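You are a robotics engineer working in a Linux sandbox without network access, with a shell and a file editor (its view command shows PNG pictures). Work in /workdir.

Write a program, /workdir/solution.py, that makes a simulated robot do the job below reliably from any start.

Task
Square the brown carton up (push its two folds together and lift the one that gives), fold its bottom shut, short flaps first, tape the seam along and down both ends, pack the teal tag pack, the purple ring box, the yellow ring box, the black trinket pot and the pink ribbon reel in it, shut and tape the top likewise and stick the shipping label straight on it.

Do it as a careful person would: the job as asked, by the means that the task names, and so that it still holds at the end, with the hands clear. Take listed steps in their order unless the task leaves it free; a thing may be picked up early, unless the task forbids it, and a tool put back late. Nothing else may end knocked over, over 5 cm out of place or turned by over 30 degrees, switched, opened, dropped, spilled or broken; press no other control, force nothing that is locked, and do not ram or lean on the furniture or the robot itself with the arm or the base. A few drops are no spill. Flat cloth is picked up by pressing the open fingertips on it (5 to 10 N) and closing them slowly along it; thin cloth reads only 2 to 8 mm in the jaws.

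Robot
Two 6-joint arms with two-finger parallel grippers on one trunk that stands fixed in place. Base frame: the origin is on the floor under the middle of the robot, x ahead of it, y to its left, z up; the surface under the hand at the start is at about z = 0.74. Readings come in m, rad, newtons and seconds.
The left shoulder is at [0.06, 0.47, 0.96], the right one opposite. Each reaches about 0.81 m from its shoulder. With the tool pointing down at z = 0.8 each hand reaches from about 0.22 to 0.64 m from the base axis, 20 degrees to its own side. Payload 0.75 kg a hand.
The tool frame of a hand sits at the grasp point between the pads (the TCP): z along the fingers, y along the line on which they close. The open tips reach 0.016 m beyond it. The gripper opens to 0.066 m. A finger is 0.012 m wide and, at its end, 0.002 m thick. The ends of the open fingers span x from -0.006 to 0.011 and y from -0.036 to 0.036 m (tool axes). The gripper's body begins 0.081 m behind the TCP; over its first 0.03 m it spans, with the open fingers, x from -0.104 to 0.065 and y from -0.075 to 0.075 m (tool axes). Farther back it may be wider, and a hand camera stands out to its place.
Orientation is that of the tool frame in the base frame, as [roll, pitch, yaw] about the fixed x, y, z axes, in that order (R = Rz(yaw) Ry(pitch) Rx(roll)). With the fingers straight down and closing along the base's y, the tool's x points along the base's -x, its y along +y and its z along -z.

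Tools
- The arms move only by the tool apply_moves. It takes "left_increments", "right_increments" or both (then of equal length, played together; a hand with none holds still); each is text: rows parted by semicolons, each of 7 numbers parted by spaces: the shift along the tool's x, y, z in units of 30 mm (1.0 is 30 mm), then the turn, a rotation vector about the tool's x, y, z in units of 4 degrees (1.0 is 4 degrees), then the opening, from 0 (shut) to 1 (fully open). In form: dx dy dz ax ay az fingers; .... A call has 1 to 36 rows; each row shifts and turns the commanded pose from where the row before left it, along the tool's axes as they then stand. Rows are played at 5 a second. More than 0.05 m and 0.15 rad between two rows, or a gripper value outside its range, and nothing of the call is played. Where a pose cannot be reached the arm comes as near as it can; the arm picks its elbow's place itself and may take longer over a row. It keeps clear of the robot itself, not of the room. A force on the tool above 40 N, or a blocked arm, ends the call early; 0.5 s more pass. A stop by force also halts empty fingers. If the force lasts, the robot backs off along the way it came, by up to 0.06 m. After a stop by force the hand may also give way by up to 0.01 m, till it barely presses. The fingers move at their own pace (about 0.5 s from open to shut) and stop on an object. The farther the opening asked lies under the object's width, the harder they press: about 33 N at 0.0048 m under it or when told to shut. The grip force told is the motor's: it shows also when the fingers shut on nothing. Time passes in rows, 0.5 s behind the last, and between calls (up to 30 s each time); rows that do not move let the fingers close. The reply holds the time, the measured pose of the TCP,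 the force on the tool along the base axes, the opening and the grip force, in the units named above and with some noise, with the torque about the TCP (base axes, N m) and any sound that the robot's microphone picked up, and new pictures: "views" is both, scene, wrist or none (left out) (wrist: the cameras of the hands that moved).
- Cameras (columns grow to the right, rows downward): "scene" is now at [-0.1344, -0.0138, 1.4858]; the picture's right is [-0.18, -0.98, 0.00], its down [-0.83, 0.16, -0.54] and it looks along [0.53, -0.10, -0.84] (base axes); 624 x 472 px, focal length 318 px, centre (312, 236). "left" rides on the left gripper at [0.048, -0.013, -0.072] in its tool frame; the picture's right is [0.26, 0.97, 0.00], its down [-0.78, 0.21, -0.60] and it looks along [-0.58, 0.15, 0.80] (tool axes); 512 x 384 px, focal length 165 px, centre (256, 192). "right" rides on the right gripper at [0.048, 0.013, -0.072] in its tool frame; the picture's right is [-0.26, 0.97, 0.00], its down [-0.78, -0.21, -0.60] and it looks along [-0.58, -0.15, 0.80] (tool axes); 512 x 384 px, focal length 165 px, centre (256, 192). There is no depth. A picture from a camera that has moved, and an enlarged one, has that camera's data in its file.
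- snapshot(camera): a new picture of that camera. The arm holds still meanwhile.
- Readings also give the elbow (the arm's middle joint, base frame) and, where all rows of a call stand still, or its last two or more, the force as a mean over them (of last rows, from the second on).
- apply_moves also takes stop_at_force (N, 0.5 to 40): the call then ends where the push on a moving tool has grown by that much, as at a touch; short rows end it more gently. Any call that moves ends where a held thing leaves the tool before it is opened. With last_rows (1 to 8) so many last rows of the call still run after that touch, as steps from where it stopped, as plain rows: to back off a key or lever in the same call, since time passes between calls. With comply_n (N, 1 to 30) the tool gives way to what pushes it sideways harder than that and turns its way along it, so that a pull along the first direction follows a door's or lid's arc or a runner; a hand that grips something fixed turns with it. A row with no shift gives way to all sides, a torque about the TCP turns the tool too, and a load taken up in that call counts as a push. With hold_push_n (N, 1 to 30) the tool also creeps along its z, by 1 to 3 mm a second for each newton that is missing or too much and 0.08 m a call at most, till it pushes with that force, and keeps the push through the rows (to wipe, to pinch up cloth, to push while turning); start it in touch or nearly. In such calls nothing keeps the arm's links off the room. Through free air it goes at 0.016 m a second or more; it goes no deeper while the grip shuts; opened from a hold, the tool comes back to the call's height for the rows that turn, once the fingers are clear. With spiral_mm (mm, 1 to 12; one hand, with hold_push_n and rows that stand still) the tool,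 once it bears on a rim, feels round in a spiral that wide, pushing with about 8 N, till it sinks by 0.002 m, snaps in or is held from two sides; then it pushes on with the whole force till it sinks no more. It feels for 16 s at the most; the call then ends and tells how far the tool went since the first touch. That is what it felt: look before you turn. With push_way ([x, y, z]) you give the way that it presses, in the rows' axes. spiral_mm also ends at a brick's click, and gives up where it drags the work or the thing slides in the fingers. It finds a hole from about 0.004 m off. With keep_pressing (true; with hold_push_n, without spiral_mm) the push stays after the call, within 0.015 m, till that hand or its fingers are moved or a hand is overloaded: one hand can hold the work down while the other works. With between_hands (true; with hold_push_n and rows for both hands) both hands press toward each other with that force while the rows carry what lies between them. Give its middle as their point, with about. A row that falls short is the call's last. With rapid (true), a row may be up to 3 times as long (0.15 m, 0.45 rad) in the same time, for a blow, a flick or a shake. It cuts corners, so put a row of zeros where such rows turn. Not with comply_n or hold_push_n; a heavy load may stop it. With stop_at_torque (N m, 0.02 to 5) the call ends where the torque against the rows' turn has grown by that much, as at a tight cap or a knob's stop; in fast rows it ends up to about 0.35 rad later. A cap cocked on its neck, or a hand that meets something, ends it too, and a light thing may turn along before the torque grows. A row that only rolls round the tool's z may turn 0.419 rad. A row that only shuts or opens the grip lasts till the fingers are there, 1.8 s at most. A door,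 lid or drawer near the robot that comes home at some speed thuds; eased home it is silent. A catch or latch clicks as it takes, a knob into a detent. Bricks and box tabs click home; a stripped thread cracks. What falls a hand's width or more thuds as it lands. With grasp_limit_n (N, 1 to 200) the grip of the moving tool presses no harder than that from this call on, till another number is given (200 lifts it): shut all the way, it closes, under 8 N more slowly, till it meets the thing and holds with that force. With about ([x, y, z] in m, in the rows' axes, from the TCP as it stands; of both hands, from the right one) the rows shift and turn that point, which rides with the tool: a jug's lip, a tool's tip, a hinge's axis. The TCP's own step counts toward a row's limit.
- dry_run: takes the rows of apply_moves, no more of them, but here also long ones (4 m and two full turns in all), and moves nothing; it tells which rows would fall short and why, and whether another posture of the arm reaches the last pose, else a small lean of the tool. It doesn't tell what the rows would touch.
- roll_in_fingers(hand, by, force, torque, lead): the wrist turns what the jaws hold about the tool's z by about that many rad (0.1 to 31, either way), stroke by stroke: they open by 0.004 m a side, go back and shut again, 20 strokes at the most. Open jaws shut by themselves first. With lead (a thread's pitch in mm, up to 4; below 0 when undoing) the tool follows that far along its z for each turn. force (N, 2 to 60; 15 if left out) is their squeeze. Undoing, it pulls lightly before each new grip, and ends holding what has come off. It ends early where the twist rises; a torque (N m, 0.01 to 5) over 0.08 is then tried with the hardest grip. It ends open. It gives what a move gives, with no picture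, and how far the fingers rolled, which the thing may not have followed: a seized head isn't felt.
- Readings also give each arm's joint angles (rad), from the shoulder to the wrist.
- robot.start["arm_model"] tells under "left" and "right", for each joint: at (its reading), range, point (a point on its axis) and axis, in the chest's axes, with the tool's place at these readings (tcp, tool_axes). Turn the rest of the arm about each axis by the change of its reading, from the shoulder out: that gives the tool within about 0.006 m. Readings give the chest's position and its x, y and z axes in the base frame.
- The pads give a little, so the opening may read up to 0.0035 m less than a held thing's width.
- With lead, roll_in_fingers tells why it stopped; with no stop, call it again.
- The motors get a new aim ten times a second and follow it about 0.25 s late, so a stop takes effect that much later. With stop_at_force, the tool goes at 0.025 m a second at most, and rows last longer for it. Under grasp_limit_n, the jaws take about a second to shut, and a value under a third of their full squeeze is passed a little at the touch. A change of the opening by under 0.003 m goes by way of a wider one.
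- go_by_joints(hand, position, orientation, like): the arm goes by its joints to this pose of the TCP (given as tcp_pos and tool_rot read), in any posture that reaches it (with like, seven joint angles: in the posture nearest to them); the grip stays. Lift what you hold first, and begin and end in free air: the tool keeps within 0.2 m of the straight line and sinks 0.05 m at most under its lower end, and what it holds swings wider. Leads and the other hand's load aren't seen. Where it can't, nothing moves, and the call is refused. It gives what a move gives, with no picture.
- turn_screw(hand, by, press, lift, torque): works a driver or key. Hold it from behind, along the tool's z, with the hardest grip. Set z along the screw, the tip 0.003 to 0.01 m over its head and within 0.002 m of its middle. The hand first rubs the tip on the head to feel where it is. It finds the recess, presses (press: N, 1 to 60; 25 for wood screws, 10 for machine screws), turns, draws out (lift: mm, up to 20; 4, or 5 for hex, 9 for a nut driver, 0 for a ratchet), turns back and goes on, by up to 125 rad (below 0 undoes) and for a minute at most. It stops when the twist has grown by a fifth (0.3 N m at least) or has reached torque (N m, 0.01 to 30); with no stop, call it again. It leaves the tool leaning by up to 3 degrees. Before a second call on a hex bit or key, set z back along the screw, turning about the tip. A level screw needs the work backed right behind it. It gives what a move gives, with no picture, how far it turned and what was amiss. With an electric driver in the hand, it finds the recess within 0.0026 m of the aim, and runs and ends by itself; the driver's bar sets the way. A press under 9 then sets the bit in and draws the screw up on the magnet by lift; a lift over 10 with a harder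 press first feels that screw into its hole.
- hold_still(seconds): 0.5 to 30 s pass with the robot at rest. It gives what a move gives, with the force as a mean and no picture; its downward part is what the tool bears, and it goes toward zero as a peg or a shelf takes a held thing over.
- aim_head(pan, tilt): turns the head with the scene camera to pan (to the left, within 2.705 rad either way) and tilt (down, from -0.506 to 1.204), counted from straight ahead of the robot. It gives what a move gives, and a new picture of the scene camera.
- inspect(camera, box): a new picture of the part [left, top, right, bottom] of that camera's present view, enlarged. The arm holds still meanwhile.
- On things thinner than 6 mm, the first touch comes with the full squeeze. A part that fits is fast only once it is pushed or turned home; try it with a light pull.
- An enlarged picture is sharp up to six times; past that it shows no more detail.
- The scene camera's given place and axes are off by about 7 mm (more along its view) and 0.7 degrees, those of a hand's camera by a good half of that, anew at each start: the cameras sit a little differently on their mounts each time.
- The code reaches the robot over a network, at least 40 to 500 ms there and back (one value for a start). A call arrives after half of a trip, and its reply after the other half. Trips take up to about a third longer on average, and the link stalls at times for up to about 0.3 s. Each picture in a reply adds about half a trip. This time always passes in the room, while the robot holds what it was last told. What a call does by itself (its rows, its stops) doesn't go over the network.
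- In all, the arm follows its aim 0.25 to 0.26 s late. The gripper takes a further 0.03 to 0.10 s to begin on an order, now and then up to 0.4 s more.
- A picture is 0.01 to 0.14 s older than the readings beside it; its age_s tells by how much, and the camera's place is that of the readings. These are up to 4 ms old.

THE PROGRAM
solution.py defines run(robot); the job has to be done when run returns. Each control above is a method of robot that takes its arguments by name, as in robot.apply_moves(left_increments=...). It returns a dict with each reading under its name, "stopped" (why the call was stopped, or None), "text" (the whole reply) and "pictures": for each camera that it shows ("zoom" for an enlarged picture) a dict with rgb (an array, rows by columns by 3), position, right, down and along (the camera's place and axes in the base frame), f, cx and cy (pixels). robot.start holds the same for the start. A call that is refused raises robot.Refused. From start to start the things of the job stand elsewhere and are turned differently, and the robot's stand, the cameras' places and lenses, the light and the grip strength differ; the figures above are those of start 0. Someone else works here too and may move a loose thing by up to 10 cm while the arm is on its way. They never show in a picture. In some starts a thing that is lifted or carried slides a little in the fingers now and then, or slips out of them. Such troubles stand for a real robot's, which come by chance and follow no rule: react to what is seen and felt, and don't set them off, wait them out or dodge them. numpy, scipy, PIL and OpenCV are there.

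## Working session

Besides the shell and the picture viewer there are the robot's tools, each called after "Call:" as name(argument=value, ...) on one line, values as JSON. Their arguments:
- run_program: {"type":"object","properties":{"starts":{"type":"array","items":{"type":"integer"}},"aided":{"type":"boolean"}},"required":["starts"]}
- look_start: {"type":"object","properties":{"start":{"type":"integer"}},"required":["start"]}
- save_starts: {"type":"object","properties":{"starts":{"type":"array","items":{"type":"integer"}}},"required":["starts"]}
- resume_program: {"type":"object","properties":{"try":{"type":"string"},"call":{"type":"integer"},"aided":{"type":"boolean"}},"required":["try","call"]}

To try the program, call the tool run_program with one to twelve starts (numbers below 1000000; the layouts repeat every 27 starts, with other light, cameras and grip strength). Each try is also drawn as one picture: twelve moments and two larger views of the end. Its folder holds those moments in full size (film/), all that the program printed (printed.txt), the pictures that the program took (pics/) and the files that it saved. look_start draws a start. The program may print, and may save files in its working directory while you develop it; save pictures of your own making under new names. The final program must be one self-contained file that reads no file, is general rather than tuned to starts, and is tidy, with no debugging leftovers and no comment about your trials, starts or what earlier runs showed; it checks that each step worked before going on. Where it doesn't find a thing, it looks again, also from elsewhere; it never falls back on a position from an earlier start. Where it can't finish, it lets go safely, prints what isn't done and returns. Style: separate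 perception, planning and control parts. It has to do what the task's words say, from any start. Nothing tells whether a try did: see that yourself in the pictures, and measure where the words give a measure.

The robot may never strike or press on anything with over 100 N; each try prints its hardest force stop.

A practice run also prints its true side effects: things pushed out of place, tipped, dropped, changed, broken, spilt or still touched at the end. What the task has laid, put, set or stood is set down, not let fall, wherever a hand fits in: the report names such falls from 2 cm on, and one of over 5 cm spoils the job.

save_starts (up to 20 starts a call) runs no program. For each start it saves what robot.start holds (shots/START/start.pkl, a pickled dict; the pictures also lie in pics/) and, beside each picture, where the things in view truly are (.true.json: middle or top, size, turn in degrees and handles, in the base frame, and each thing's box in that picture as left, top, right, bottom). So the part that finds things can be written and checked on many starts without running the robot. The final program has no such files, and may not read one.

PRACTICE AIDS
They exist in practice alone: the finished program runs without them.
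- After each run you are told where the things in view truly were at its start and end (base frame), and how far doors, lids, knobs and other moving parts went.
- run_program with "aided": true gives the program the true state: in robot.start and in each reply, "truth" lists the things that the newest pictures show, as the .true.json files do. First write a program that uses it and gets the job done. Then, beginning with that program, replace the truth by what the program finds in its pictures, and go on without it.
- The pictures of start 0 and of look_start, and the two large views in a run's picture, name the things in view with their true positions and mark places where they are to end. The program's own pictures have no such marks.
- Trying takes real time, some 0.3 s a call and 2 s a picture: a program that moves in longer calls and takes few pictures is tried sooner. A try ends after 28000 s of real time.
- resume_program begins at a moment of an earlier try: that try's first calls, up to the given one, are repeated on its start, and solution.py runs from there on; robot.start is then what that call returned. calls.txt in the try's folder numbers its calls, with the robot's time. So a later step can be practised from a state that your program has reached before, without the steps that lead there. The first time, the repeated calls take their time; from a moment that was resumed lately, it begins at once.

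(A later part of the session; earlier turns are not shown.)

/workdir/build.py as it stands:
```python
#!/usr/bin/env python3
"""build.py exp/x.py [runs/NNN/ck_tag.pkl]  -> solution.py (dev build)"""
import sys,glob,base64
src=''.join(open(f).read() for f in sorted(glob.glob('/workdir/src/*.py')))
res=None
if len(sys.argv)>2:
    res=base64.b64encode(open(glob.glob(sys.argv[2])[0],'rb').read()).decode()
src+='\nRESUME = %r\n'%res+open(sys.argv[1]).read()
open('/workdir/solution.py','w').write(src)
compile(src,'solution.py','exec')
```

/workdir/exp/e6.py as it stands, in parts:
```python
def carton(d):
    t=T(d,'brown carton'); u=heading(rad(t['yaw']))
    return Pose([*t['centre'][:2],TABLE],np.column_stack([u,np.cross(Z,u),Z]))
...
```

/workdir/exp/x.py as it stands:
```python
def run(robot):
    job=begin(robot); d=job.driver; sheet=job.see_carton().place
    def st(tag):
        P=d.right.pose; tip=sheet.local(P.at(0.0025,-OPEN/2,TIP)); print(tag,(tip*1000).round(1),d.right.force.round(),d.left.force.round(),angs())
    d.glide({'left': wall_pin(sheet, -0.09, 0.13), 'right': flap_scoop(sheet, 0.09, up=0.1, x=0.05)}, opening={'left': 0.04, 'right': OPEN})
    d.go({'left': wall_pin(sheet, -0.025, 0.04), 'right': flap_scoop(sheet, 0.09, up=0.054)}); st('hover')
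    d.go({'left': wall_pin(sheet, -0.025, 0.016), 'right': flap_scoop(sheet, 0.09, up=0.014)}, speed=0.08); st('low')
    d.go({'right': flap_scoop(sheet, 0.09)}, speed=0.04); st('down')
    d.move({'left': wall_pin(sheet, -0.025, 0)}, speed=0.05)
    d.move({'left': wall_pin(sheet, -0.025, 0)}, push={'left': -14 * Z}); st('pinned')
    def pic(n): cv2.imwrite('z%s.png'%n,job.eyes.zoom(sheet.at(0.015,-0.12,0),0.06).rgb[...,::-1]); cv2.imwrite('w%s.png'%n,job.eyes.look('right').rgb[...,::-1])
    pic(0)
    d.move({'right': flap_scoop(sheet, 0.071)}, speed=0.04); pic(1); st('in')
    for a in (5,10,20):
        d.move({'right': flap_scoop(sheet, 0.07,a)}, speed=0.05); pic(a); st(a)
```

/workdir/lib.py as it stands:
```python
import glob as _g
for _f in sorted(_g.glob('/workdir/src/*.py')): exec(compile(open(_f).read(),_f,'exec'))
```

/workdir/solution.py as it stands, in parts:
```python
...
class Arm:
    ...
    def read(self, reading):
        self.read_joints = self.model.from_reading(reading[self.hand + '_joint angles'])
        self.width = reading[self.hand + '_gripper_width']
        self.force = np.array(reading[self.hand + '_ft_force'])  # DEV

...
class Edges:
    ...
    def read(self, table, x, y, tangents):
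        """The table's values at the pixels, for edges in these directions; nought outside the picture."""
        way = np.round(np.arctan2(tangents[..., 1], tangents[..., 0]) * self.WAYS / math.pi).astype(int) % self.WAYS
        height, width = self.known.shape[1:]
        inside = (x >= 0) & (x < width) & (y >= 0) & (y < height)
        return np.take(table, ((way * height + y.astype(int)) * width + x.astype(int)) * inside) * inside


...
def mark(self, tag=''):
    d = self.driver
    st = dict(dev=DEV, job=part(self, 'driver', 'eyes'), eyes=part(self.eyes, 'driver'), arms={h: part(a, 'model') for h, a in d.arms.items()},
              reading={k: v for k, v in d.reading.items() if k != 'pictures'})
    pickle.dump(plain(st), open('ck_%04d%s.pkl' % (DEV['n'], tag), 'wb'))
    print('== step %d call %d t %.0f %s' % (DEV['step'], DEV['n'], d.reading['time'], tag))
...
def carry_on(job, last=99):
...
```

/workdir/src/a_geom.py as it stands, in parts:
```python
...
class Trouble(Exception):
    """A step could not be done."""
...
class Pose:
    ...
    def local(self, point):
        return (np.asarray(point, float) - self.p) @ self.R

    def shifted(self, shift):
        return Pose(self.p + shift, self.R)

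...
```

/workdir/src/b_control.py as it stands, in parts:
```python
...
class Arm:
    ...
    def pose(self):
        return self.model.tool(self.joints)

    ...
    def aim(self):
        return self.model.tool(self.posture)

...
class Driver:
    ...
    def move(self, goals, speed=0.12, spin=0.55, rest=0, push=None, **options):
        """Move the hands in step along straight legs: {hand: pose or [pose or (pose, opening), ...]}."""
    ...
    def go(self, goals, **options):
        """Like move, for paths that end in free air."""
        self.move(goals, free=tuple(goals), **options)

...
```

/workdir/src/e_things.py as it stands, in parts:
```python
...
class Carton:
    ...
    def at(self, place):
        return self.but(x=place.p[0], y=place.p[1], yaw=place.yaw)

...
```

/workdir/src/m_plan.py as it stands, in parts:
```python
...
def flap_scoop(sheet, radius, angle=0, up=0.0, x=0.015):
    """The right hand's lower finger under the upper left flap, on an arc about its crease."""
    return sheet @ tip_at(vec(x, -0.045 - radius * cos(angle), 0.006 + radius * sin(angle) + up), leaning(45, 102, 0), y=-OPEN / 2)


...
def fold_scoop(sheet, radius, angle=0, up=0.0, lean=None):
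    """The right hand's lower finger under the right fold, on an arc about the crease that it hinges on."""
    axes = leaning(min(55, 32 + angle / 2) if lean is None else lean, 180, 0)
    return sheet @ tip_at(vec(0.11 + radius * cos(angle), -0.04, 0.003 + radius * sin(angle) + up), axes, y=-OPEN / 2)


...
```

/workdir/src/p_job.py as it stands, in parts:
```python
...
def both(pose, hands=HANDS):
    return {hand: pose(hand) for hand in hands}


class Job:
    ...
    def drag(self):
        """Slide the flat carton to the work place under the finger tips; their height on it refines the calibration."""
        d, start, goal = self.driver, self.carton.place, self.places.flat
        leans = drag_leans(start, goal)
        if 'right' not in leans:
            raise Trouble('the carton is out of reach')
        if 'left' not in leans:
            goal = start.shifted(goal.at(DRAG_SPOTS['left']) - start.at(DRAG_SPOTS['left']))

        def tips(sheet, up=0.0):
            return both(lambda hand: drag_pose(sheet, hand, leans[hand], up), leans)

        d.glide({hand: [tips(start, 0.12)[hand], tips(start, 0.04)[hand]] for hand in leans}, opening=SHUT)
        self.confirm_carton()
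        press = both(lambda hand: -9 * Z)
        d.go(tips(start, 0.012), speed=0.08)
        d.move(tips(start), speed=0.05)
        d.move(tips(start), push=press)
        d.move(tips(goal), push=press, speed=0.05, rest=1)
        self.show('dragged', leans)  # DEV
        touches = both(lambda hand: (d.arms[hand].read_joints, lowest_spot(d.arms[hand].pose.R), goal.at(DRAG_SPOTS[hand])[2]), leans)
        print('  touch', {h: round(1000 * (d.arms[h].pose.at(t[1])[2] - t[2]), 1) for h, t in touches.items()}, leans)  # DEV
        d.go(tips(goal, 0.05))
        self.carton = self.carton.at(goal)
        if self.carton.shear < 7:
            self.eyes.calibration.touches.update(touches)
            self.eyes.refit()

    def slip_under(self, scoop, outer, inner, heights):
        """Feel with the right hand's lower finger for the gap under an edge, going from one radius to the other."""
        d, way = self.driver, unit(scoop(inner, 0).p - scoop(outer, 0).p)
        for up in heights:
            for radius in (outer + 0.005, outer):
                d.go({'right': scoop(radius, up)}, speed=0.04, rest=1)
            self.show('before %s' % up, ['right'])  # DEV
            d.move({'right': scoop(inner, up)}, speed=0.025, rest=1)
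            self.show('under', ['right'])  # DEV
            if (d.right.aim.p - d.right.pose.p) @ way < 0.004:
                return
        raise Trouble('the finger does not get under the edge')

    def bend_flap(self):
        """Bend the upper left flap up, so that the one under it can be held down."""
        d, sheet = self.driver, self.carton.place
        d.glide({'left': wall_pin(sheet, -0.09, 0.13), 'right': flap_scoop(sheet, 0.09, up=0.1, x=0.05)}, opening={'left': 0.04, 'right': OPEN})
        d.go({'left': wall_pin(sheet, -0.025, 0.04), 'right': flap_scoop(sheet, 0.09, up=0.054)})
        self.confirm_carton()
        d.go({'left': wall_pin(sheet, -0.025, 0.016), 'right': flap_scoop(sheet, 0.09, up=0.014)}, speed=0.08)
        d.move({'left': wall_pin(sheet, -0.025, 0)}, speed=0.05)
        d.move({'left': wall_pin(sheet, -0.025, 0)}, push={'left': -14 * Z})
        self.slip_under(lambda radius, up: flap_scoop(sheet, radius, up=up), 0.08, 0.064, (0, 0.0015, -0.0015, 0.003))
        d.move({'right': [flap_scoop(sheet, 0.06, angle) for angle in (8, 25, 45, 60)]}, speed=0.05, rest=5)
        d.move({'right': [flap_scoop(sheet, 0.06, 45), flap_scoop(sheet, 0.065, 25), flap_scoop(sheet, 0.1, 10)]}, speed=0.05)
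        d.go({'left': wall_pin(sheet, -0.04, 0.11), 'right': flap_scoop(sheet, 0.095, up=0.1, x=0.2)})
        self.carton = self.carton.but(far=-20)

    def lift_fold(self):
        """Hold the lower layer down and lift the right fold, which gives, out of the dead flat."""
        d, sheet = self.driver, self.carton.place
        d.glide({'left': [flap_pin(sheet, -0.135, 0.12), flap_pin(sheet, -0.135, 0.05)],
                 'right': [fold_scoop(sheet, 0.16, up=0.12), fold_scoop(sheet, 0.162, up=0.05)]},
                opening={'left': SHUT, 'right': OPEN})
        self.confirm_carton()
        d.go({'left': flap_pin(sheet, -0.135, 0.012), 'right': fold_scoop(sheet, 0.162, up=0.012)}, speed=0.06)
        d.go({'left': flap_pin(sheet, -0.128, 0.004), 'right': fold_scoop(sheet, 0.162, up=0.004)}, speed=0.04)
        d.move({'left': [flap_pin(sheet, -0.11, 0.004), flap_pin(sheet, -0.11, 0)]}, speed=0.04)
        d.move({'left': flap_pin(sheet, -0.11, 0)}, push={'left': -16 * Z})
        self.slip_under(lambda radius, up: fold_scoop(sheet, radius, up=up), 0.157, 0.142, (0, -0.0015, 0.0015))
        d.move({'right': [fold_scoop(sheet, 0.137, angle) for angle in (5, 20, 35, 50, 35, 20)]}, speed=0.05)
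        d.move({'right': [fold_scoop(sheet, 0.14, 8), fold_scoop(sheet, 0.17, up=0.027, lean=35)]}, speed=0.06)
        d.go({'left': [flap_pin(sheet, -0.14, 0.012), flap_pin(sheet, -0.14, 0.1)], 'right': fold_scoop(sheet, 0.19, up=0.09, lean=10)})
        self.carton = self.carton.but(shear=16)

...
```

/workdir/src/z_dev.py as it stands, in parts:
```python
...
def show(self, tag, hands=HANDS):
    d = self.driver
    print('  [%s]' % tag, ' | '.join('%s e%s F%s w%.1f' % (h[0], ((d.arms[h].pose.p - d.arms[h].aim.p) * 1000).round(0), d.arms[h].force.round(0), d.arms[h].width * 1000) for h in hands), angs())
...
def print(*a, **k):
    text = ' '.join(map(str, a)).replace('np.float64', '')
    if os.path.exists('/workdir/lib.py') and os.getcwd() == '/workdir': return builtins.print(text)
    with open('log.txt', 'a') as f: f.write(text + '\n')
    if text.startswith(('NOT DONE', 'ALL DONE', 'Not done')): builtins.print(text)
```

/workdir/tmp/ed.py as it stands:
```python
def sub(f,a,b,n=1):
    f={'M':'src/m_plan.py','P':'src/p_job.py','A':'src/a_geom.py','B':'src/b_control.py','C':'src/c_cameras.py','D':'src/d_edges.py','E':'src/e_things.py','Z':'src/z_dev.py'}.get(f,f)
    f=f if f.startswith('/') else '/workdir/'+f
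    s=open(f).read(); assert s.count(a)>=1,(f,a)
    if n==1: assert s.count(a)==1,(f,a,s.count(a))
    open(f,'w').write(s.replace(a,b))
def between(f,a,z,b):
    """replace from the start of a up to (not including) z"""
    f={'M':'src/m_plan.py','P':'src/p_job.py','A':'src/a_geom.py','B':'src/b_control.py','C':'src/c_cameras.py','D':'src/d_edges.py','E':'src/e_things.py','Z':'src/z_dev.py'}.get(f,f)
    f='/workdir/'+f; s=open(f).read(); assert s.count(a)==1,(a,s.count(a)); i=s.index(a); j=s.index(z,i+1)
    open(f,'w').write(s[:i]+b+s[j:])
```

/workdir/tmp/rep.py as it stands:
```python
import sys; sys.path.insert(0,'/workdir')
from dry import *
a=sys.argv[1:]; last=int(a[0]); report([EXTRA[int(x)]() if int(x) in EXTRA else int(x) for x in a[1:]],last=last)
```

```bash
cd /workdir; cat src/b_control.py; cat src/z_dev.py
```

```text
# ======================================================================================
# Control: absolute moves on top of the robot's incremental rows
# ======================================================================================

OPEN, SHUT = 0.066, 0.0


class Arm:
    """One arm's state: where it is meant to be and what its motors were last told."""

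    PLAY = vec(0.005, 0.011, 0.0085, 0.004, 0.0035, 0.006)  # how far each joint trails, by friction
    STIFFNESS = vec(80, 250, 250, 50, 80, 30)  # N m / rad
    PUSH_STEP = 4.0  # N a row
    STRAIGHT = 0.15  # rad; bent less, the wrist's two rolls cannot be told apart

    def __init__(self, hand, reading):
        self.hand, self.model = hand, ARMS[hand]
        self.offsets = np.zeros(6)  # true joint angles less their readings
        self.lead = np.zeros(6)
        self.push = np.zeros(3)  # the force that the tool is to exert
        self.strain = np.zeros(6)  # what the joints are told beyond their place for that force
        self.opening = OPEN
        self.carry()
        self.read(reading)
        self.anchor(1.0, self.joints)

    def carry(self, weight=0.0, centre=(0, 0, 0), contact=(0, 0, 0)):
        """Tell what is held: its weight, and where it has its centre and touches the work (tool frame)."""
        self.weight, self.centre, self.contact = weight, centre, contact

    def read(self, reading):
        self.read_joints = self.model.from_reading(reading[self.hand + '_joint angles'])
        self.width = reading[self.hand + '_gripper_width']
        self.force = np.array(reading[self.hand + '_ft_force'])  # DEV

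    @property
    def joints(self):
        return self.read_joints + self.offsets

    @property
    def pose(self):
        return self.model.tool(self.joints)

    @property
    def aim(self):
        return self.model.tool(self.posture)

    @property
    def lag(self):
        """How far the tool stands from where it is meant to be."""
        return self.pose.gap(self.aim)[0]

    def nearest(self, pose):
        """The posture for the pose that the joints have the shortest way to, or None."""
        return min((q for q in self.model.postures(pose) if self.model.margin(q) > 0),
                   key=lambda q: np.abs(q - self.posture).sum(), default=None)

    def anchor(self, share, posture=None):
        """Take it that the present command stands for a posture this much nearer to the measured one."""
        posture = self.posture if posture is None else posture
        self.posture = self.model.solve(self.model.tool(posture).toward(self.pose, share), self.joints)
        if self.posture is None:
            self.posture = self.joints
        self.command = self.model.tool(self.posture - self.offsets + self.lead + self.strain)

    def set_offsets(self, offsets):
        self.posture, self.offsets = self.posture + offsets - self.offsets, offsets

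    def plan(self, poses):
        """The postures along the poses; raises where one is out of reach.

        Where the wrist comes nearly straight, the joints go evenly from the posture before to the one after.
        """
        postures, skipped = [self.posture], 0
        for k, pose in enumerate(poses):
            last = postures[-1]
            q = self.model.solve(pose, last)
            if q is not None and abs(q[4]) < self.STRAIGHT and k < len(poses) - 1:
                skipped += 1
                continue
            if q is None or self.model.margin(q) < min(0, self.model.margin(self.posture)):
                raise Trouble('the %s hand cannot reach %s' % (self.hand, pose))
            postures += [last + (q - last) * (i + 1) / (skipped + 1) for i in range(skipped + 1)]
            skipped = 0
        return postures[1:]

    def row(self, posture, opening, push):
        """The increment that takes the arm to the posture, each joint led by its play."""
        self.lead = np.clip(self.lead + 8 * (posture - self.posture), -self.PLAY, self.PLAY)
        change = push - self.push
        self.push = self.push + change * min(1.0, self.PUSH_STEP / max(np.linalg.norm(change), 1e-9))
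        self.strain = sum(self.model.torques(posture, force, point) / self.STIFFNESS
                          for force, point in ((self.push, self.contact), (self.weight * Z, self.centre)))
        step = self.command.inv() @ self.model.tool(posture - self.offsets + self.lead + self.strain)
        shift, angle = Pose().gap(step)
        step = Pose().toward(step, 1 / max(1, shift / 0.049, angle / 0.147))
        self.posture, self.command, self.opening = posture, self.command @ step, opening
        values = [*(step.p / 0.03), *(rotvec(step.R) / rad(4)), np.clip(opening / OPEN, 0, 1)]
        return ' '.join('%.4f' % v for v in values)


class Driver:
    """Plays paths of true, absolute tool poses with one or both arms. A move that is stopped raises Trouble."""

    ROW_TIME, MAX_ROWS = 0.2, 36

    def __init__(self, robot):
        self.robot = robot
        self.arms = {hand: Arm(hand, robot.start) for hand in HANDS}
        self.left, self.right = self.arms['left'], self.arms['right']
        self.heard = ''  # the sounds of the last move
        self.reading = robot.start  # DEV

    def call(self, name, **arguments):
        try:
            reply = getattr(self.robot, name)(**arguments)
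        except self.robot.Refused as refusal:
            raise Trouble('%s was refused: %s' % (name, refusal))
        if 'left_joint angles' in reply:
            self.reading = reply  # DEV
            for arm in self.arms.values():
                arm.read(reply)
        return reply

    def play(self, paths, free=(), **options):
        """Play {hand: [(posture, opening, push), ...]}, one a row.

        The hands in `free` touch nothing at the end, so their miss there corrects later commands.
        """
        easing = max((math.ceil(np.linalg.norm(self.arms[hand].push) / Arm.PUSH_STEP) for hand in free), default=0)
        paths = {hand: [(self.arms[hand].posture, self.arms[hand].opening, path[0][2])] * easing + path
                 for hand, path in paths.items()}
        count = max(max(len(path), math.ceil(np.linalg.norm(path[-1][2] - self.arms[hand].push) / Arm.PUSH_STEP))
                    for hand, path in paths.items())
        self.heard = ''
        for first in range(0, count, self.MAX_ROWS):
            rows = range(first, min(count, first + self.MAX_ROWS))
            texts = {hand + '_increments': '; '.join(self.arms[hand].row(*path[min(k, len(path) - 1)]) for k in rows)
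                     for hand, path in paths.items()}
            reply = self.call('apply_moves', views='none', **texts, **options)
            self.heard += ''.join(line for line in reply['text'].splitlines() if line.startswith('heard'))
            if reply['stopped']:
                for hand in paths:
                    self.arms[hand].lead[:] = self.arms[hand].strain[:] = self.arms[hand].push[:] = 0
                    self.arms[hand].anchor(1.0)
                raise Trouble('a move was stopped: %s' % reply['stopped'])
        for hand in free:
            arm = self.arms[hand]
            if arm.lag > 0.018: print('  MISS', hand, round(arm.lag, 3), arm.aim.p, arm.pose.p)  # DEV
            arm.anchor(0.6 if arm.lag < 0.02 else 1.0)

    def move(self, goals, speed=0.12, spin=0.55, rest=0, push=None, **options):
        """Move the hands in step along straight legs: {hand: pose or [pose or (pose, opening), ...]}."""
        legs = {}
        for hand, points in goals.items():
            opening, legs[hand] = self.arms[hand].opening, []
            for point in points if isinstance(points, list) else [points]:
                pose, opening = point if isinstance(point, tuple) else (point, opening)
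                legs[hand].append((pose, opening))
        steps = {hand: [] for hand in goals}
        last = {hand: self.arms[hand].aim for hand in goals}
        for k in range(max(len(leg) for leg in legs.values())):
            now = {hand: leg[min(k, len(leg) - 1)] for hand, leg in legs.items()}
            gaps = [last[hand].gap(pose) for hand, (pose, _) in now.items()]
            rows = max(1, *(math.ceil(max(d / speed, a / spin) / self.ROW_TIME - 1e-6) for d, a in gaps))
            for hand, (pose, opening) in now.items():
                steps[hand] += [(last[hand].toward(pose, (i + 1) / rows), opening) for i in range(rows)]
                last[hand] = pose
        paths = {}
        for hand, path in steps.items():
            poses, openings = zip(*path, *[path[-1]] * rest)
            force = (push or {}).get(hand, np.zeros(3))
            paths[hand] = [(q, opening, force) for q, opening in zip(self.arms[hand].plan(poses), openings)]
        self.play(paths, **options)

    def go(self, goals, **options):
        """Like move, for paths that end in free air."""
        self.move(goals, free=tuple(goals), **options)

    def grip(self, hand, width, **options):
        arm = self.arms[hand]
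        self.play({hand: [(arm.posture, width, arm.push)]}, **options)
        return arm.width

    def glide(self, goals, speed=0.17, spin=0.55, opening=None):
        """Go through free air along straight lines in joint space: {hand: pose, posture or a list of them}."""
        paths = {}
        for hand, points in goals.items():
            arm = self.arms[hand]
            q, paths[hand] = arm.posture, []
            width = arm.opening if opening is None else opening[hand] if isinstance(opening, dict) else opening
            points = points if isinstance(points, list) else [points]
            for goal in arm.model.chain(points) if isinstance(points[0], Pose) else points:
                if goal is None or arm.model.margin(goal) < min(0, arm.model.margin(arm.posture)):
                    raise Trouble('the %s hand cannot reach %s' % (hand, points[-1]))
                for stop in arm.model.stops(q, goal):
                    fine = [arm.model.tool(q + (stop - q) * s) for s in np.linspace(0, 1, 21)]
                    seconds = 20 * max(max(d / speed, a / spin) for d, a in map(Pose.gap, fine, fine[1:]))
                    rows = max(1, math.ceil(max(seconds, np.abs(stop - q).max() / (2 * spin)) / self.ROW_TIME))
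                    paths[hand] += [(q + (stop - q) * (i + 1) / rows, width, np.zeros(3)) for i in range(rows)]
                    q = stop
        self.play(paths, free=tuple(goals))


# ---- development helpers (not part of the final program) ----
import pickle, base64, time
np.set_printoptions(precision=4, suppress=True, linewidth=200)
TRUTH = {}; LAST = {}; DEV = dict(n=0, step=0, k=0, pics=True)
def T(name): return TRUTH.get(name)
def angs():
    return ' '.join('%s=%d' % (''.join(w[0] for w in t['name'].split()[2:]), round(t['now'])) for t in TRUTH.values() if 'now' in t and (abs(t['now']) >= 2 or 'wall' in t['name']))
class Counting:
    def __init__(self, robot):
        self._r = robot; self.start = robot.start; self.Refused = robot.Refused
        self.note(robot.start)
    def note(self, r):
        if r.get('truth') is not None:
            TRUTH.clear(); TRUTH.update({t['name']: t for t in r['truth']}); LAST.update(TRUTH)
    def __getattr__(self, name):
        f = getattr(self._r, name)
        def g(**k):
            DEV['n'] += 1
            r = f(**k); self.note(r)
            for l in r.get('text', '').split('\n'):
                if l.startswith('heard') and l.replace('rip', '').strip('heard:, '): print('  #%d %s' % (DEV['n'], l))
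            return r
        return g
def plain(x):
    if isinstance(x, Picture): return ('OBJ', 'Picture', plain({**vars(x), 'rgb': np.zeros(x.rgb.shape[:2] + (0,))}))
    if isinstance(x, (Pose, Carton, Places, Calibration)): return ('OBJ', type(x).__name__, plain(vars(x)))
    if isinstance(x, dict): return {k: plain(v) for k, v in x.items()}
    if isinstance(x, (list, tuple)): return type(x)(plain(v) for v in x)
    return x
def unplain(x):
    if isinstance(x, tuple) and len(x) == 3 and isinstance(x[0], str) and x[0] == 'OBJ':
        o = object.__new__(globals()[x[1]]); vars(o).update(unplain(x[2])); return o
    if isinstance(x, tuple) and len(x) == 3 and isinstance(x[0], str) and x[0] == 'Pose': return Pose(x[1], x[2])
    if isinstance(x, dict): return {k: unplain(v) for k, v in x.items()}
    if isinstance(x, (list, tuple)): return type(x)(unplain(v) for v in x)
    return x
def part(o, *skip): return {k: v for k, v in vars(o).items() if k not in skip}
def mark(self, tag=''):
    d = self.driver
    st = dict(dev=DEV, job=part(self, 'driver', 'eyes'), eyes=part(self.eyes, 'driver'), arms={h: part(a, 'model') for h, a in d.arms.items()},
              reading={k: v for k, v in d.reading.items() if k != 'pictures'})
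    pickle.dump(plain(st), open('ck_%04d%s.pkl' % (DEV['n'], tag), 'wb'))
    print('== step %d call %d t %.0f %s' % (DEV['step'], DEV['n'], d.reading['time'], tag))
def restore(job, st):
    st = unplain(st); DEV.update(st['dev'])
    for k, v in st['job'].items(): setattr(job, k, v)
    vars(job.eyes).update(st['eyes']); job.driver.reading = st['reading']
    for h, a in st['arms'].items(): vars(job.driver.arms[h]).update(a)
    return st
def begin(robot):
    c = Counting(robot)
    if RESUME is None: return Job(c)
    st = pickle.loads(base64.b64decode(RESUME)); c.start = st['reading']; c.note(st['reading'])
    job = Job(c); restore(job, st); return job
def carry_on(job, last=99):
    steps = job.steps()
    while DEV['step'] < min(last + 1, len(steps)):
        name, step, rounds = steps[DEV['step']]
        if not job.persist(step, rounds): print('NOT DONE', name); break
        DEV['step'] += 1
    else: print('ALL DONE')
    job.mark('end')
    if DEV['step'] == len(steps): job.withdraw()
def show(self, tag, hands=HANDS):
    d = self.driver
    print('  [%s]' % tag, ' | '.join('%s e%s F%s w%.1f' % (h[0], ((d.arms[h].pose.p - d.arms[h].aim.p) * 1000).round(0), d.arms[h].force.round(0), d.arms[h].width * 1000) for h in hands), angs())
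def told(self, c, q):
    err = ''
    for n, k in (('brown carton', 0), ('brown carton back wall', 1)):
        if T(n):
            s = 1 - 2 * k; p = c.walls.at(s * HALF_WIDTH * heading(rad(c.shear)) + s * CARD / 2 * Y)
            err = 'err %s' % ((p - T(n)['centre']) * 1000).round(0); break
    print('  SEE %s %.3f %.3f %.0f sh%.0f fl %s q%.2f |' % (c.stance, c.x, c.y, deg(c.yaw), c.shear, np.round(c.values[4:]).astype(int), q), err, angs())
def told_gun(self, hold, q):
    P = self.driver.right.pose; g = truegun(P @ hold)
    print('  hold q%.2f moved %s' % (q, (self.hold.local(hold.p) * 1000).round(0)), g and 'true-fit %s' % ((P @ hold).local(g.p) * 1000).round(0)); self.hold, old = hold, self.hold; self.mark('gun'); self.hold = old
def told_roll(self, x, z, lean, press):
    d, M = self.driver, self.carton.mouth; G = d.right.pose @ self.hold; g = truegun(G)
    print('   roll %4d %3d %2d %s e%s' % (x * 1000, z * 1000, lean, np.round(press, 1).tolist(), ((M.local(G.p) - (x, 0, z)) * 1000).round().astype(int)), g and ((M.local(g.p) - (x, 0, z)) * 1000).round().astype(int), round(d.right.width * 1000, 1), d.heard[7:])
Job.mark, Job.show, Job.told, Job.told_gun, Job.told_roll = mark, show, told, told_gun, told_roll
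def note(m, text='', quiet=False):
    if DEV['pics']:
        DEV['k'] += 1; cv2.imwrite('v%04d_%d.jpg' % (DEV['n'], DEV['k']), overlay(m, text=text)[..., ::-1])
        if not quiet: keep(m.picture, 'p%04d' % DEV['n'])
def note_thing(t, F, q, s):
    o = T(t.name) or T('red ' + t.name); c = F.at(GUN_LYING.at(-0.142, 0.051, 0)) if t is GUN else F.p
    print('  %s %s %.0f q%.2f c%.2f' % (t.name.split()[0], F.p.round(3), deg(F.yaw), q, s), 'err %s' % ((c - o['centre'])[:2] * 1000).round() if o else '')
def keep(pic, name):
    pickle.dump((cv2.imencode('.png', pic.rgb)[1], pic.pose.p, pic.pose.R, pic.f, pic.centre, pic.gains), open('%s.pic' % name, 'wb')); return pic
def loadpic(path):
    rgb, p, R, *rest = pickle.load(open(path, 'rb')); return Picture(rgb if rgb.ndim == 3 else cv2.imdecode(rgb, 1), Pose(p, R), *rest)
def truegun(guess):
    """true gun frame (origin roller centre) from truth"""
    t = T('red tape gun')
    if t is None: return None
    c = np.array(t['centre']); h = np.array(t['handles'][0])
    def res(w):
        R = Rotation.from_rotvec(w).as_matrix() @ guess.R
        return [*((R @ vec(-0.093, -0.018, 0) - (h - c)) / 0.0005), (deg(math.acos(np.clip(R[2, 2], -1, 1))) - t['tilt']) / 0.3,
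                deg(wrap(bearing(R[:, 0]) - rad(t['yaw']))) * math.hypot(R[0, 0], R[1, 0]) / 0.3, *(w * 2)]
    s = optimize.least_squares(res, np.zeros(3) + 1e-3)
    R = Rotation.from_rotvec(s.x).as_matrix() @ guess.R
    return Pose(c - R @ vec(-0.142, 0.051, 0), R)
def chk(hand, poses, q=None):
    A = ARMS[hand]; out = []
    for P in poses:
        q = A.solve(P, q)
        out.append(None if q is None else (np.degrees(q).round(0), round(A.margin(q), 2)))
    return out
def overlay(m, name=None, text=''):
    im = m.picture.rgb.copy()
    un = ~m.edges.known[0]; im[un] = im[un] * vec(.7, .7, 1)
    pts, tg, w = m.view(m.values); px = m.picture.pixels(pts)
    for p, k in zip(px, w):
        if k > 0 and abs(p).max() < 5000: cv2.circle(im, (int(p[0]), int(p[1])), 1, (0, 255, 0), -1)
    cv2.putText(im, '%.2f %.0f %s' % (m.quality, m.score, text), (5, im.shape[0] - 8), 0, 0.7, (255, 255, 255), 2)
    if name: cv2.imwrite(name, im[..., ::-1])
    return im
import builtins, os
def print(*a, **k):
    text = ' '.join(map(str, a)).replace('np.float64', '')
    if os.path.exists('/workdir/lib.py') and os.getcwd() == '/workdir': return builtins.print(text)
    with open('log.txt', 'a') as f: f.write(text + '\n')
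    if text.startswith(('NOT DONE', 'ALL DONE', 'Not done')): builtins.print(text)
```

```bash
cd /workdir; ls runs | tail -30; cat runs/033*/printed.txt | head -60; ls runs/069_start7 runs/069_start7/film; cat exp/e22.py
```

```text
053_start7
054_start7
055_start7
056_start7
057_start7
058_start7
059_start7
060_start7
061_start7
062_start7
063_start7
064_start7
065_start7
066_start0
066_start1
066_start10
066_start11
066_start12
066_start2
066_start4
066_start6
067_start0
067_start1
067_start10
067_start7
068_start1
069_start0
069_start1
069_start10
069_start7
[(array([ -71.,   42.,   97.,   73.,   27., -105.]), np.float64(0.41))] [(array([ 11.,  27., 122.,  55.,  39., -37.]), np.float64(0.67)), (array([ 24.,  17., 114.,  74.,  51., -28.]), np.float64(0.84))]
[ 0.2697 -0.0383  0.0026]
[pin] #79 l [ 0.316 -0.009  0.76 ] e[ 0. -1. -1.] F[-3.  5. 18.] w0.0 lbf=-19 bw=178 lw=2 ([0.397, -0.051, 0.818], -91.0) 
[in] #81 r [ 0.399 -0.291  0.773] e[ 2. -7. -1.] F[-2. -5.  1.] w66.1 lbf=-19 bw=178 lw=2 ([0.398, -0.051, 0.818], -91.0) 
[ 0.2617 -0.0384  0.002 ]
CHECKPOINT inC call 81 t 101.8
5 5.1 -16.3 -0.2 [ 0.2626 -0.0394  0.0103] [ 5.4 -3.  -7.3] [[0.437, -0.053, 0.742], -91.0, 0]
10 9.6 -11.0 -1.8 [ 0.2617 -0.0398  0.023 ] [ 5.5 -2.7 -6.5] [[0.437, -0.054, 0.742], -91.0, 1]
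20 20.4 -12.6 -1.0 [ 0.2548 -0.0383  0.0499] [ 4.1 -3.  -2.1] [[0.438, -0.054, 0.742], -91.0, 0]
30 31.0 -12.6 -0.2 [ 0.2405 -0.0411  0.0729] [ 2.6 -1.1 -3.1] [[0.438, -0.054, 0.743], -91.0, 1]
back 9.1 -12.6 -0.2 [ 0.2549 -0.0402  0.0111] [-2.7 -2.   1.3] [[0.438, -0.054, 0.742], -91.0, 0]
deep 9.5 -12.6 -0.2 [ 0.2514 -0.038   0.0088] [-1.8 -4.2  1.8] [[0.438, -0.053, 0.742], -91.0, 0]
20 24.4 -12.6 -0.1 [ 0.2374 -0.0411  0.0476] [ 3.7  1.1 -3.9] [[0.438, -0.053, 0.742], -91.0, 0]
35 35.3 -12.6 -1.1 [ 0.2231 -0.042   0.0766] [ 3.7  0.8 -4. ] [[0.438, -0.053, 0.746], -91.0, 1]
50 50.4 -12.6 -1.1 [ 0.1999 -0.0412  0.1033] [-0.2 -1.1 -5.3] [[0.438, -0.053, 0.746], -91.0, 1]
[look] #100 l [ 0.314 -0.01   0.759] e[-2. -2. -1.] F[-4.  3. 19.] w0.0 | r [ 0.395 -0.243  0.879] e[-1. -3. -3.] F[-0. -1. -5.] w66.1 fbf=-1 lbf=-13 bw=130 lw=50 ([0.397, -0.052, 0.822], -91.0) 
CHECKPOINT up call 100 t 117.3
back 16.4 -12.6 -0.4 [ 0.2439 -0.0394  0.0219] [-3.3 -0.5  0.7] [[0.439, -0.053, 0.742], -91.0, 0]
runs/069_start7:
calls.txt
ck_0000.pkl
ck_0029.pkl
ck_0037.pkl
ck_0047.pkl
ck_0068.pkl
ck_0089.pkl
ck_0110.pkl
ck_0131.pkl
ck_0144.pkl
ck_0163.pkl
ck_0182.pkl
ck_0190.pkl
ck_0209.pkl
ck_0228.pkl
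ck_0236end.pkl
film
film.png
log.txt
p0038.pic
p0039.pic
p0040.pic
p0042.pic
p0048.pic
p0051.pic
p0069.pic
p0072.pic
p0090.pic
p0093.pic
p0111.pic
p0114.pic
p0132.pic
p0135.pic
p0145.pic
p0147.pic
p0164.pic
p0166.pic
p0183.pic
p0185.pic
p0191.pic
p0193.pic
p0210.pic
p0212.pic
p0229.pic
p0231.pic
pics
printed.txt
solution.py
v0030_1.jpg
v0031_2.jpg
v0032_3.jpg
v0033_4.jpg
v0034_5.jpg
v0034_6.jpg
v0034_7.jpg
v0035_8.jpg
v0036_10.jpg
v0036_11.jpg
v0036_9.jpg
v0037_12.jpg
v0038_13.jpg
v0039_14.jpg
v0039_15.jpg
v0040_16.jpg
v0042_17.jpg
v0048_18.jpg
v0051_19.jpg
v0069_20.jpg
v0072_21.jpg
v0090_22.jpg
v0093_23.jpg
v0111_24.jpg
v0114_25.jpg
v0132_26.jpg
v0135_27.jpg
v0145_28.jpg
v0147_29.jpg
v0164_30.jpg
v0166_31.jpg
v0183_32.jpg
v0185_33.jpg
v0191_34.jpg
v0193_35.jpg
v0210_36.jpg
v0212_37.jpg
v0229_38.jpg
v0231_39.jpg

runs/069_start7/film:
00_0s.png
01_19s.png
02_47s.png
03_66s.png
04_90s.png
05_121s.png
06_155s.png
07_198s.png
08_251s.png
09_296s.png
10_377s.png
11_458s.png
def run(robot):
    d,eyes,st=begin(robot)
    C=trueflat(); G=Pose([0.445,-0.06,TABLE],np.column_stack([-Y,X,Z]))
    d.left.opening=d.right.opening=0
    def both(F,h): return {'left':lowtip(F.at(-0.06,0,h),axes(28,-60,-90)),'right':lowtip(F.at(0.11,0,h+0.004),axes(15,60,0))}
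    up=both(C,0.2); lo=both(C,0.05)
    d.glide({h:[up[h],lo[h]] for h in HANDS}); d.go(both(C,0.02),speed=0.08)
    P={h:-9*Z for h in HANDS}
    d.move(both(C,0.008),speed=0.05); d.move(both(C,0.008),push=P); show(d,'press')
    d.move(both(G,0.008),push=P,speed=0.05,rest=1); show(d,'dragged')
    d.go(both(G,0.06)); show(d,'up')
    C=trueflat(); u,v=C.R[:,0],C.R[:,1]
    checkpoint(d,eyes,'drag',C=C)
    U=0.015; f,c=axes(45,12,0,v)
    def L(uu,vv,h): return lowtip(C.at(uu,vv,h),axes(42,-72,-90,v),0.04)
    def R(uu,vv,h): return tip(C.at(uu,vv,h),f,c,y=-0.033)
    def where(): return C.local(d.right.pose.at(0.0025,-0.033,0.016))
    d.left.opening=0.04; d.right.opening=0.066
    print(chk('left',[L(0,0.015,0.01)]),chk('right',[R(U,-0.13,0.01)]))
    d.glide({'left':[L(-0.03,0.015,0.12),L(-0.01,0.015,0.05)],'right':[R(0.1,-0.135,0.12),R(U,-0.135,0.06)]})
    d.go({'right':R(U,-0.135,0.02),'left':L(-0.01,0.015,0.025)},speed=0.08)
    h=0.006
    d.go({'right':R(U,-0.135,h)},speed=0.04); print(where())
    d.move({'left':L(-0.01,0.015,0.009)},speed=0.05); d.move({'left':L(-0.01,0.015,0.009)},push={'left':-14*Z}); show(d,'pin',['left'])
    d.move({'right':R(U,-0.116,h)},speed=0.04); show(d,'in',['right']); print(where())
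    def arc(th,r=0.07): return R(U,-0.045-r*math.cos(rad(th)),h+r*math.sin(rad(th)))
    def step(tag,P,**k):
        d.move({'right':P},speed=0.05,**k); print(tag,A('left bottom flap'),where(),d.right.force,(T('brown carton') or {}).get('centre'))
    step('up',[arc(10),arc(20),arc(30),arc(40)])
    step('down',[arc(25),arc(8)])
    step('deep',arc(8,0.06))
    step('up',[arc(25,0.06),arc(45,0.06),arc(60,0.06)])
    step('down',[arc(45,0.06),arc(25,0.065),arc(10,0.1)])
    d.go({'right':R(0.1,-0.14,0.1),'left':L(-0.03,0.015,0.1)}); show(d,'free')
    checkpoint(d,eyes,'bent',C=trueflat())
```

```bash
cd /workdir; cat > tmp/e1.py <<'EOF'
import sys; sys.path.insert(0,'tmp'); from ed import *
between('P', "    def slip_under(self", "    def bend_flap(self)", '''    def slip_under_flap(self):
        """Feel with the right hand's lower finger for the gap between the two layers of flaps."""
        d, sheet = self.driver, self.carton.place
        for up in (0, 0.0015, -0.0015, 0.003):
            for radius in (0.085, 0.08):
                d.go({'right': flap_scoop(sheet, radius, up=up)}, speed=0.04, rest=1)
            d.move({'right': flap_scoop(sheet, 0.064, up=up)}, speed=0.025, rest=1)
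            self.show('under %s' % up, ['right'])  # DEV
            if (d.right.aim.p - d.right.pose.p) @ sheet.R[:, 1] < 0.007:
                return
        raise Trouble('the finger does not get under the flap')

''')
sub('P', "        self.slip_under(lambda radius, up: flap_scoop(sheet, radius, up=up), 0.08, 0.064, (0, 0.0015, -0.0015, 0.003))\n", "        self.slip_under_flap()\n")
sub('P', """        self.slip_under(lambda radius, up: fold_scoop(sheet, radius, up=up), 0.157, 0.142, (0, -0.0015, 0.0015))
        d.move({'right': [fold_scoop(sheet, 0.137, angle) for angle in (5, 20, 35, 50, 35, 20)]}, speed=0.05)
""", """        d.go({'right': fold_scoop(sheet, 0.16)}, speed=0.03, rest=1)
        d.move({'right': fold_scoop(sheet, 0.145)}, speed=0.04)
        self.show('under', ['right'])  # DEV
        arc = ((0.145, 5), (0.143, 10), (0.139, 20), (0.136, 35), (0.136, 50))
        d.move({'right': [fold_scoop(sheet, *spot) for spot in arc]}, speed=0.05)
        self.show('lifted')  # DEV
        d.move({'right': [fold_scoop(sheet, 0.136, angle) for angle in (35, 20)]}, speed=0.05)
""")
sub('P', """        d.move(tips(goal), push=press, speed=0.05, rest=1)
        self.show('dragged', leans)  # DEV
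""", """        ends = both(lambda hand: goal.at(start.local(d.arms[hand].pose.p)), leans)
        aims = tips(goal)
        for _ in range(3):
            d.move(aims, push=press, speed=0.05, rest=1)
            print('  short', [((ends[h] - d.arms[h].pose.p) * 1000).round() for h in leans])  # DEV
            aims = both(lambda hand: aims[hand].shifted((ends[hand] - d.arms[hand].pose.p) * (1, 1, 0)), leans)
        d.move(tips(goal), push=press, speed=0.05, rest=1)
        self.show('dragged', leans)  # DEV
""")
EOF
python3 tmp/e1.py; cat tmp/ed.py; cat exp/to3.py; ./build.py exp/to3.py; python3 tmp/rep.py 2 7 | tail -20
```

```text
def sub(f,a,b,n=1):
    f={'M':'src/m_plan.py','P':'src/p_job.py','A':'src/a_geom.py','B':'src/b_control.py','C':'src/c_cameras.py','D':'src/d_edges.py','E':'src/e_things.py','Z':'src/z_dev.py'}.get(f,f)
    f=f if f.startswith('/') else '/workdir/'+f
    s=open(f).read(); assert s.count(a)>=1,(f,a)
    if n==1: assert s.count(a)==1,(f,a,s.count(a))
    open(f,'w').write(s.replace(a,b))
def between(f,a,z,b):
    """replace from the start of a up to (not including) z"""
    f={'M':'src/m_plan.py','P':'src/p_job.py','A':'src/a_geom.py','B':'src/b_control.py','C':'src/c_cameras.py','D':'src/d_edges.py','E':'src/e_things.py','Z':'src/z_dev.py'}.get(f,f)
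    f='/workdir/'+f; s=open(f).read(); assert s.count(a)==1,(a,s.count(a)); i=s.index(a); j=s.index(z,i+1)
    open(f,'w').write(s[:i]+b+s[j:])
def run(robot):
    carry_on(begin(robot), 3)
7 edge 0.112 t 178
bend_flap:lyin r plate 0.009 rail line229 starts [7]
shear/splay:upen l q4 0.182  starts [7]
```

```bash
cd /workdir; cat > tmp/e1.py <<'EOF'
import sys; sys.path.insert(0,'tmp'); from ed import *
sub('Z', "def mark(self, tag=''):\n    d = self.driver\n", "class Halt(Exception): pass\nLIMIT = dict(troubles=99, seen=0)\ndef mark(self, tag=''):\n    d = self.driver\n    if not tag and LIMIT['seen'] >= LIMIT['troubles']: raise Halt()\n")
sub('Z', """def carry_on(job, last=99):
    steps = job.steps()
""", """def carry_on(job, last=99, troubles=2):
    LIMIT['troubles'] = troubles if not os.path.exists('/workdir/lib.py') or os.getcwd() != '/workdir' else 99
    try: carry_on_(job, last)
    except Halt: print('NOT DONE: halted in step', DEV['step']); job.mark('end')
def carry_on_(job, last):
    steps = job.steps()
""")
sub('Z', "    if os.path.exists('/workdir/lib.py') and os.getcwd() == '/workdir': return builtins.print(text)\n", "    if text.startswith(('Trying again', 'The tape has gaps')): LIMIT['seen'] += 1\n    if os.path.exists('/workdir/lib.py') and os.getcwd() == '/workdir': return builtins.print(text)\n")
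EOF
python3 tmp/e1.py; ./build.py exp/to3.py; python3 -c "import ast;ast.parse(open('solution.py').read())"
```

```text
(no output)
```

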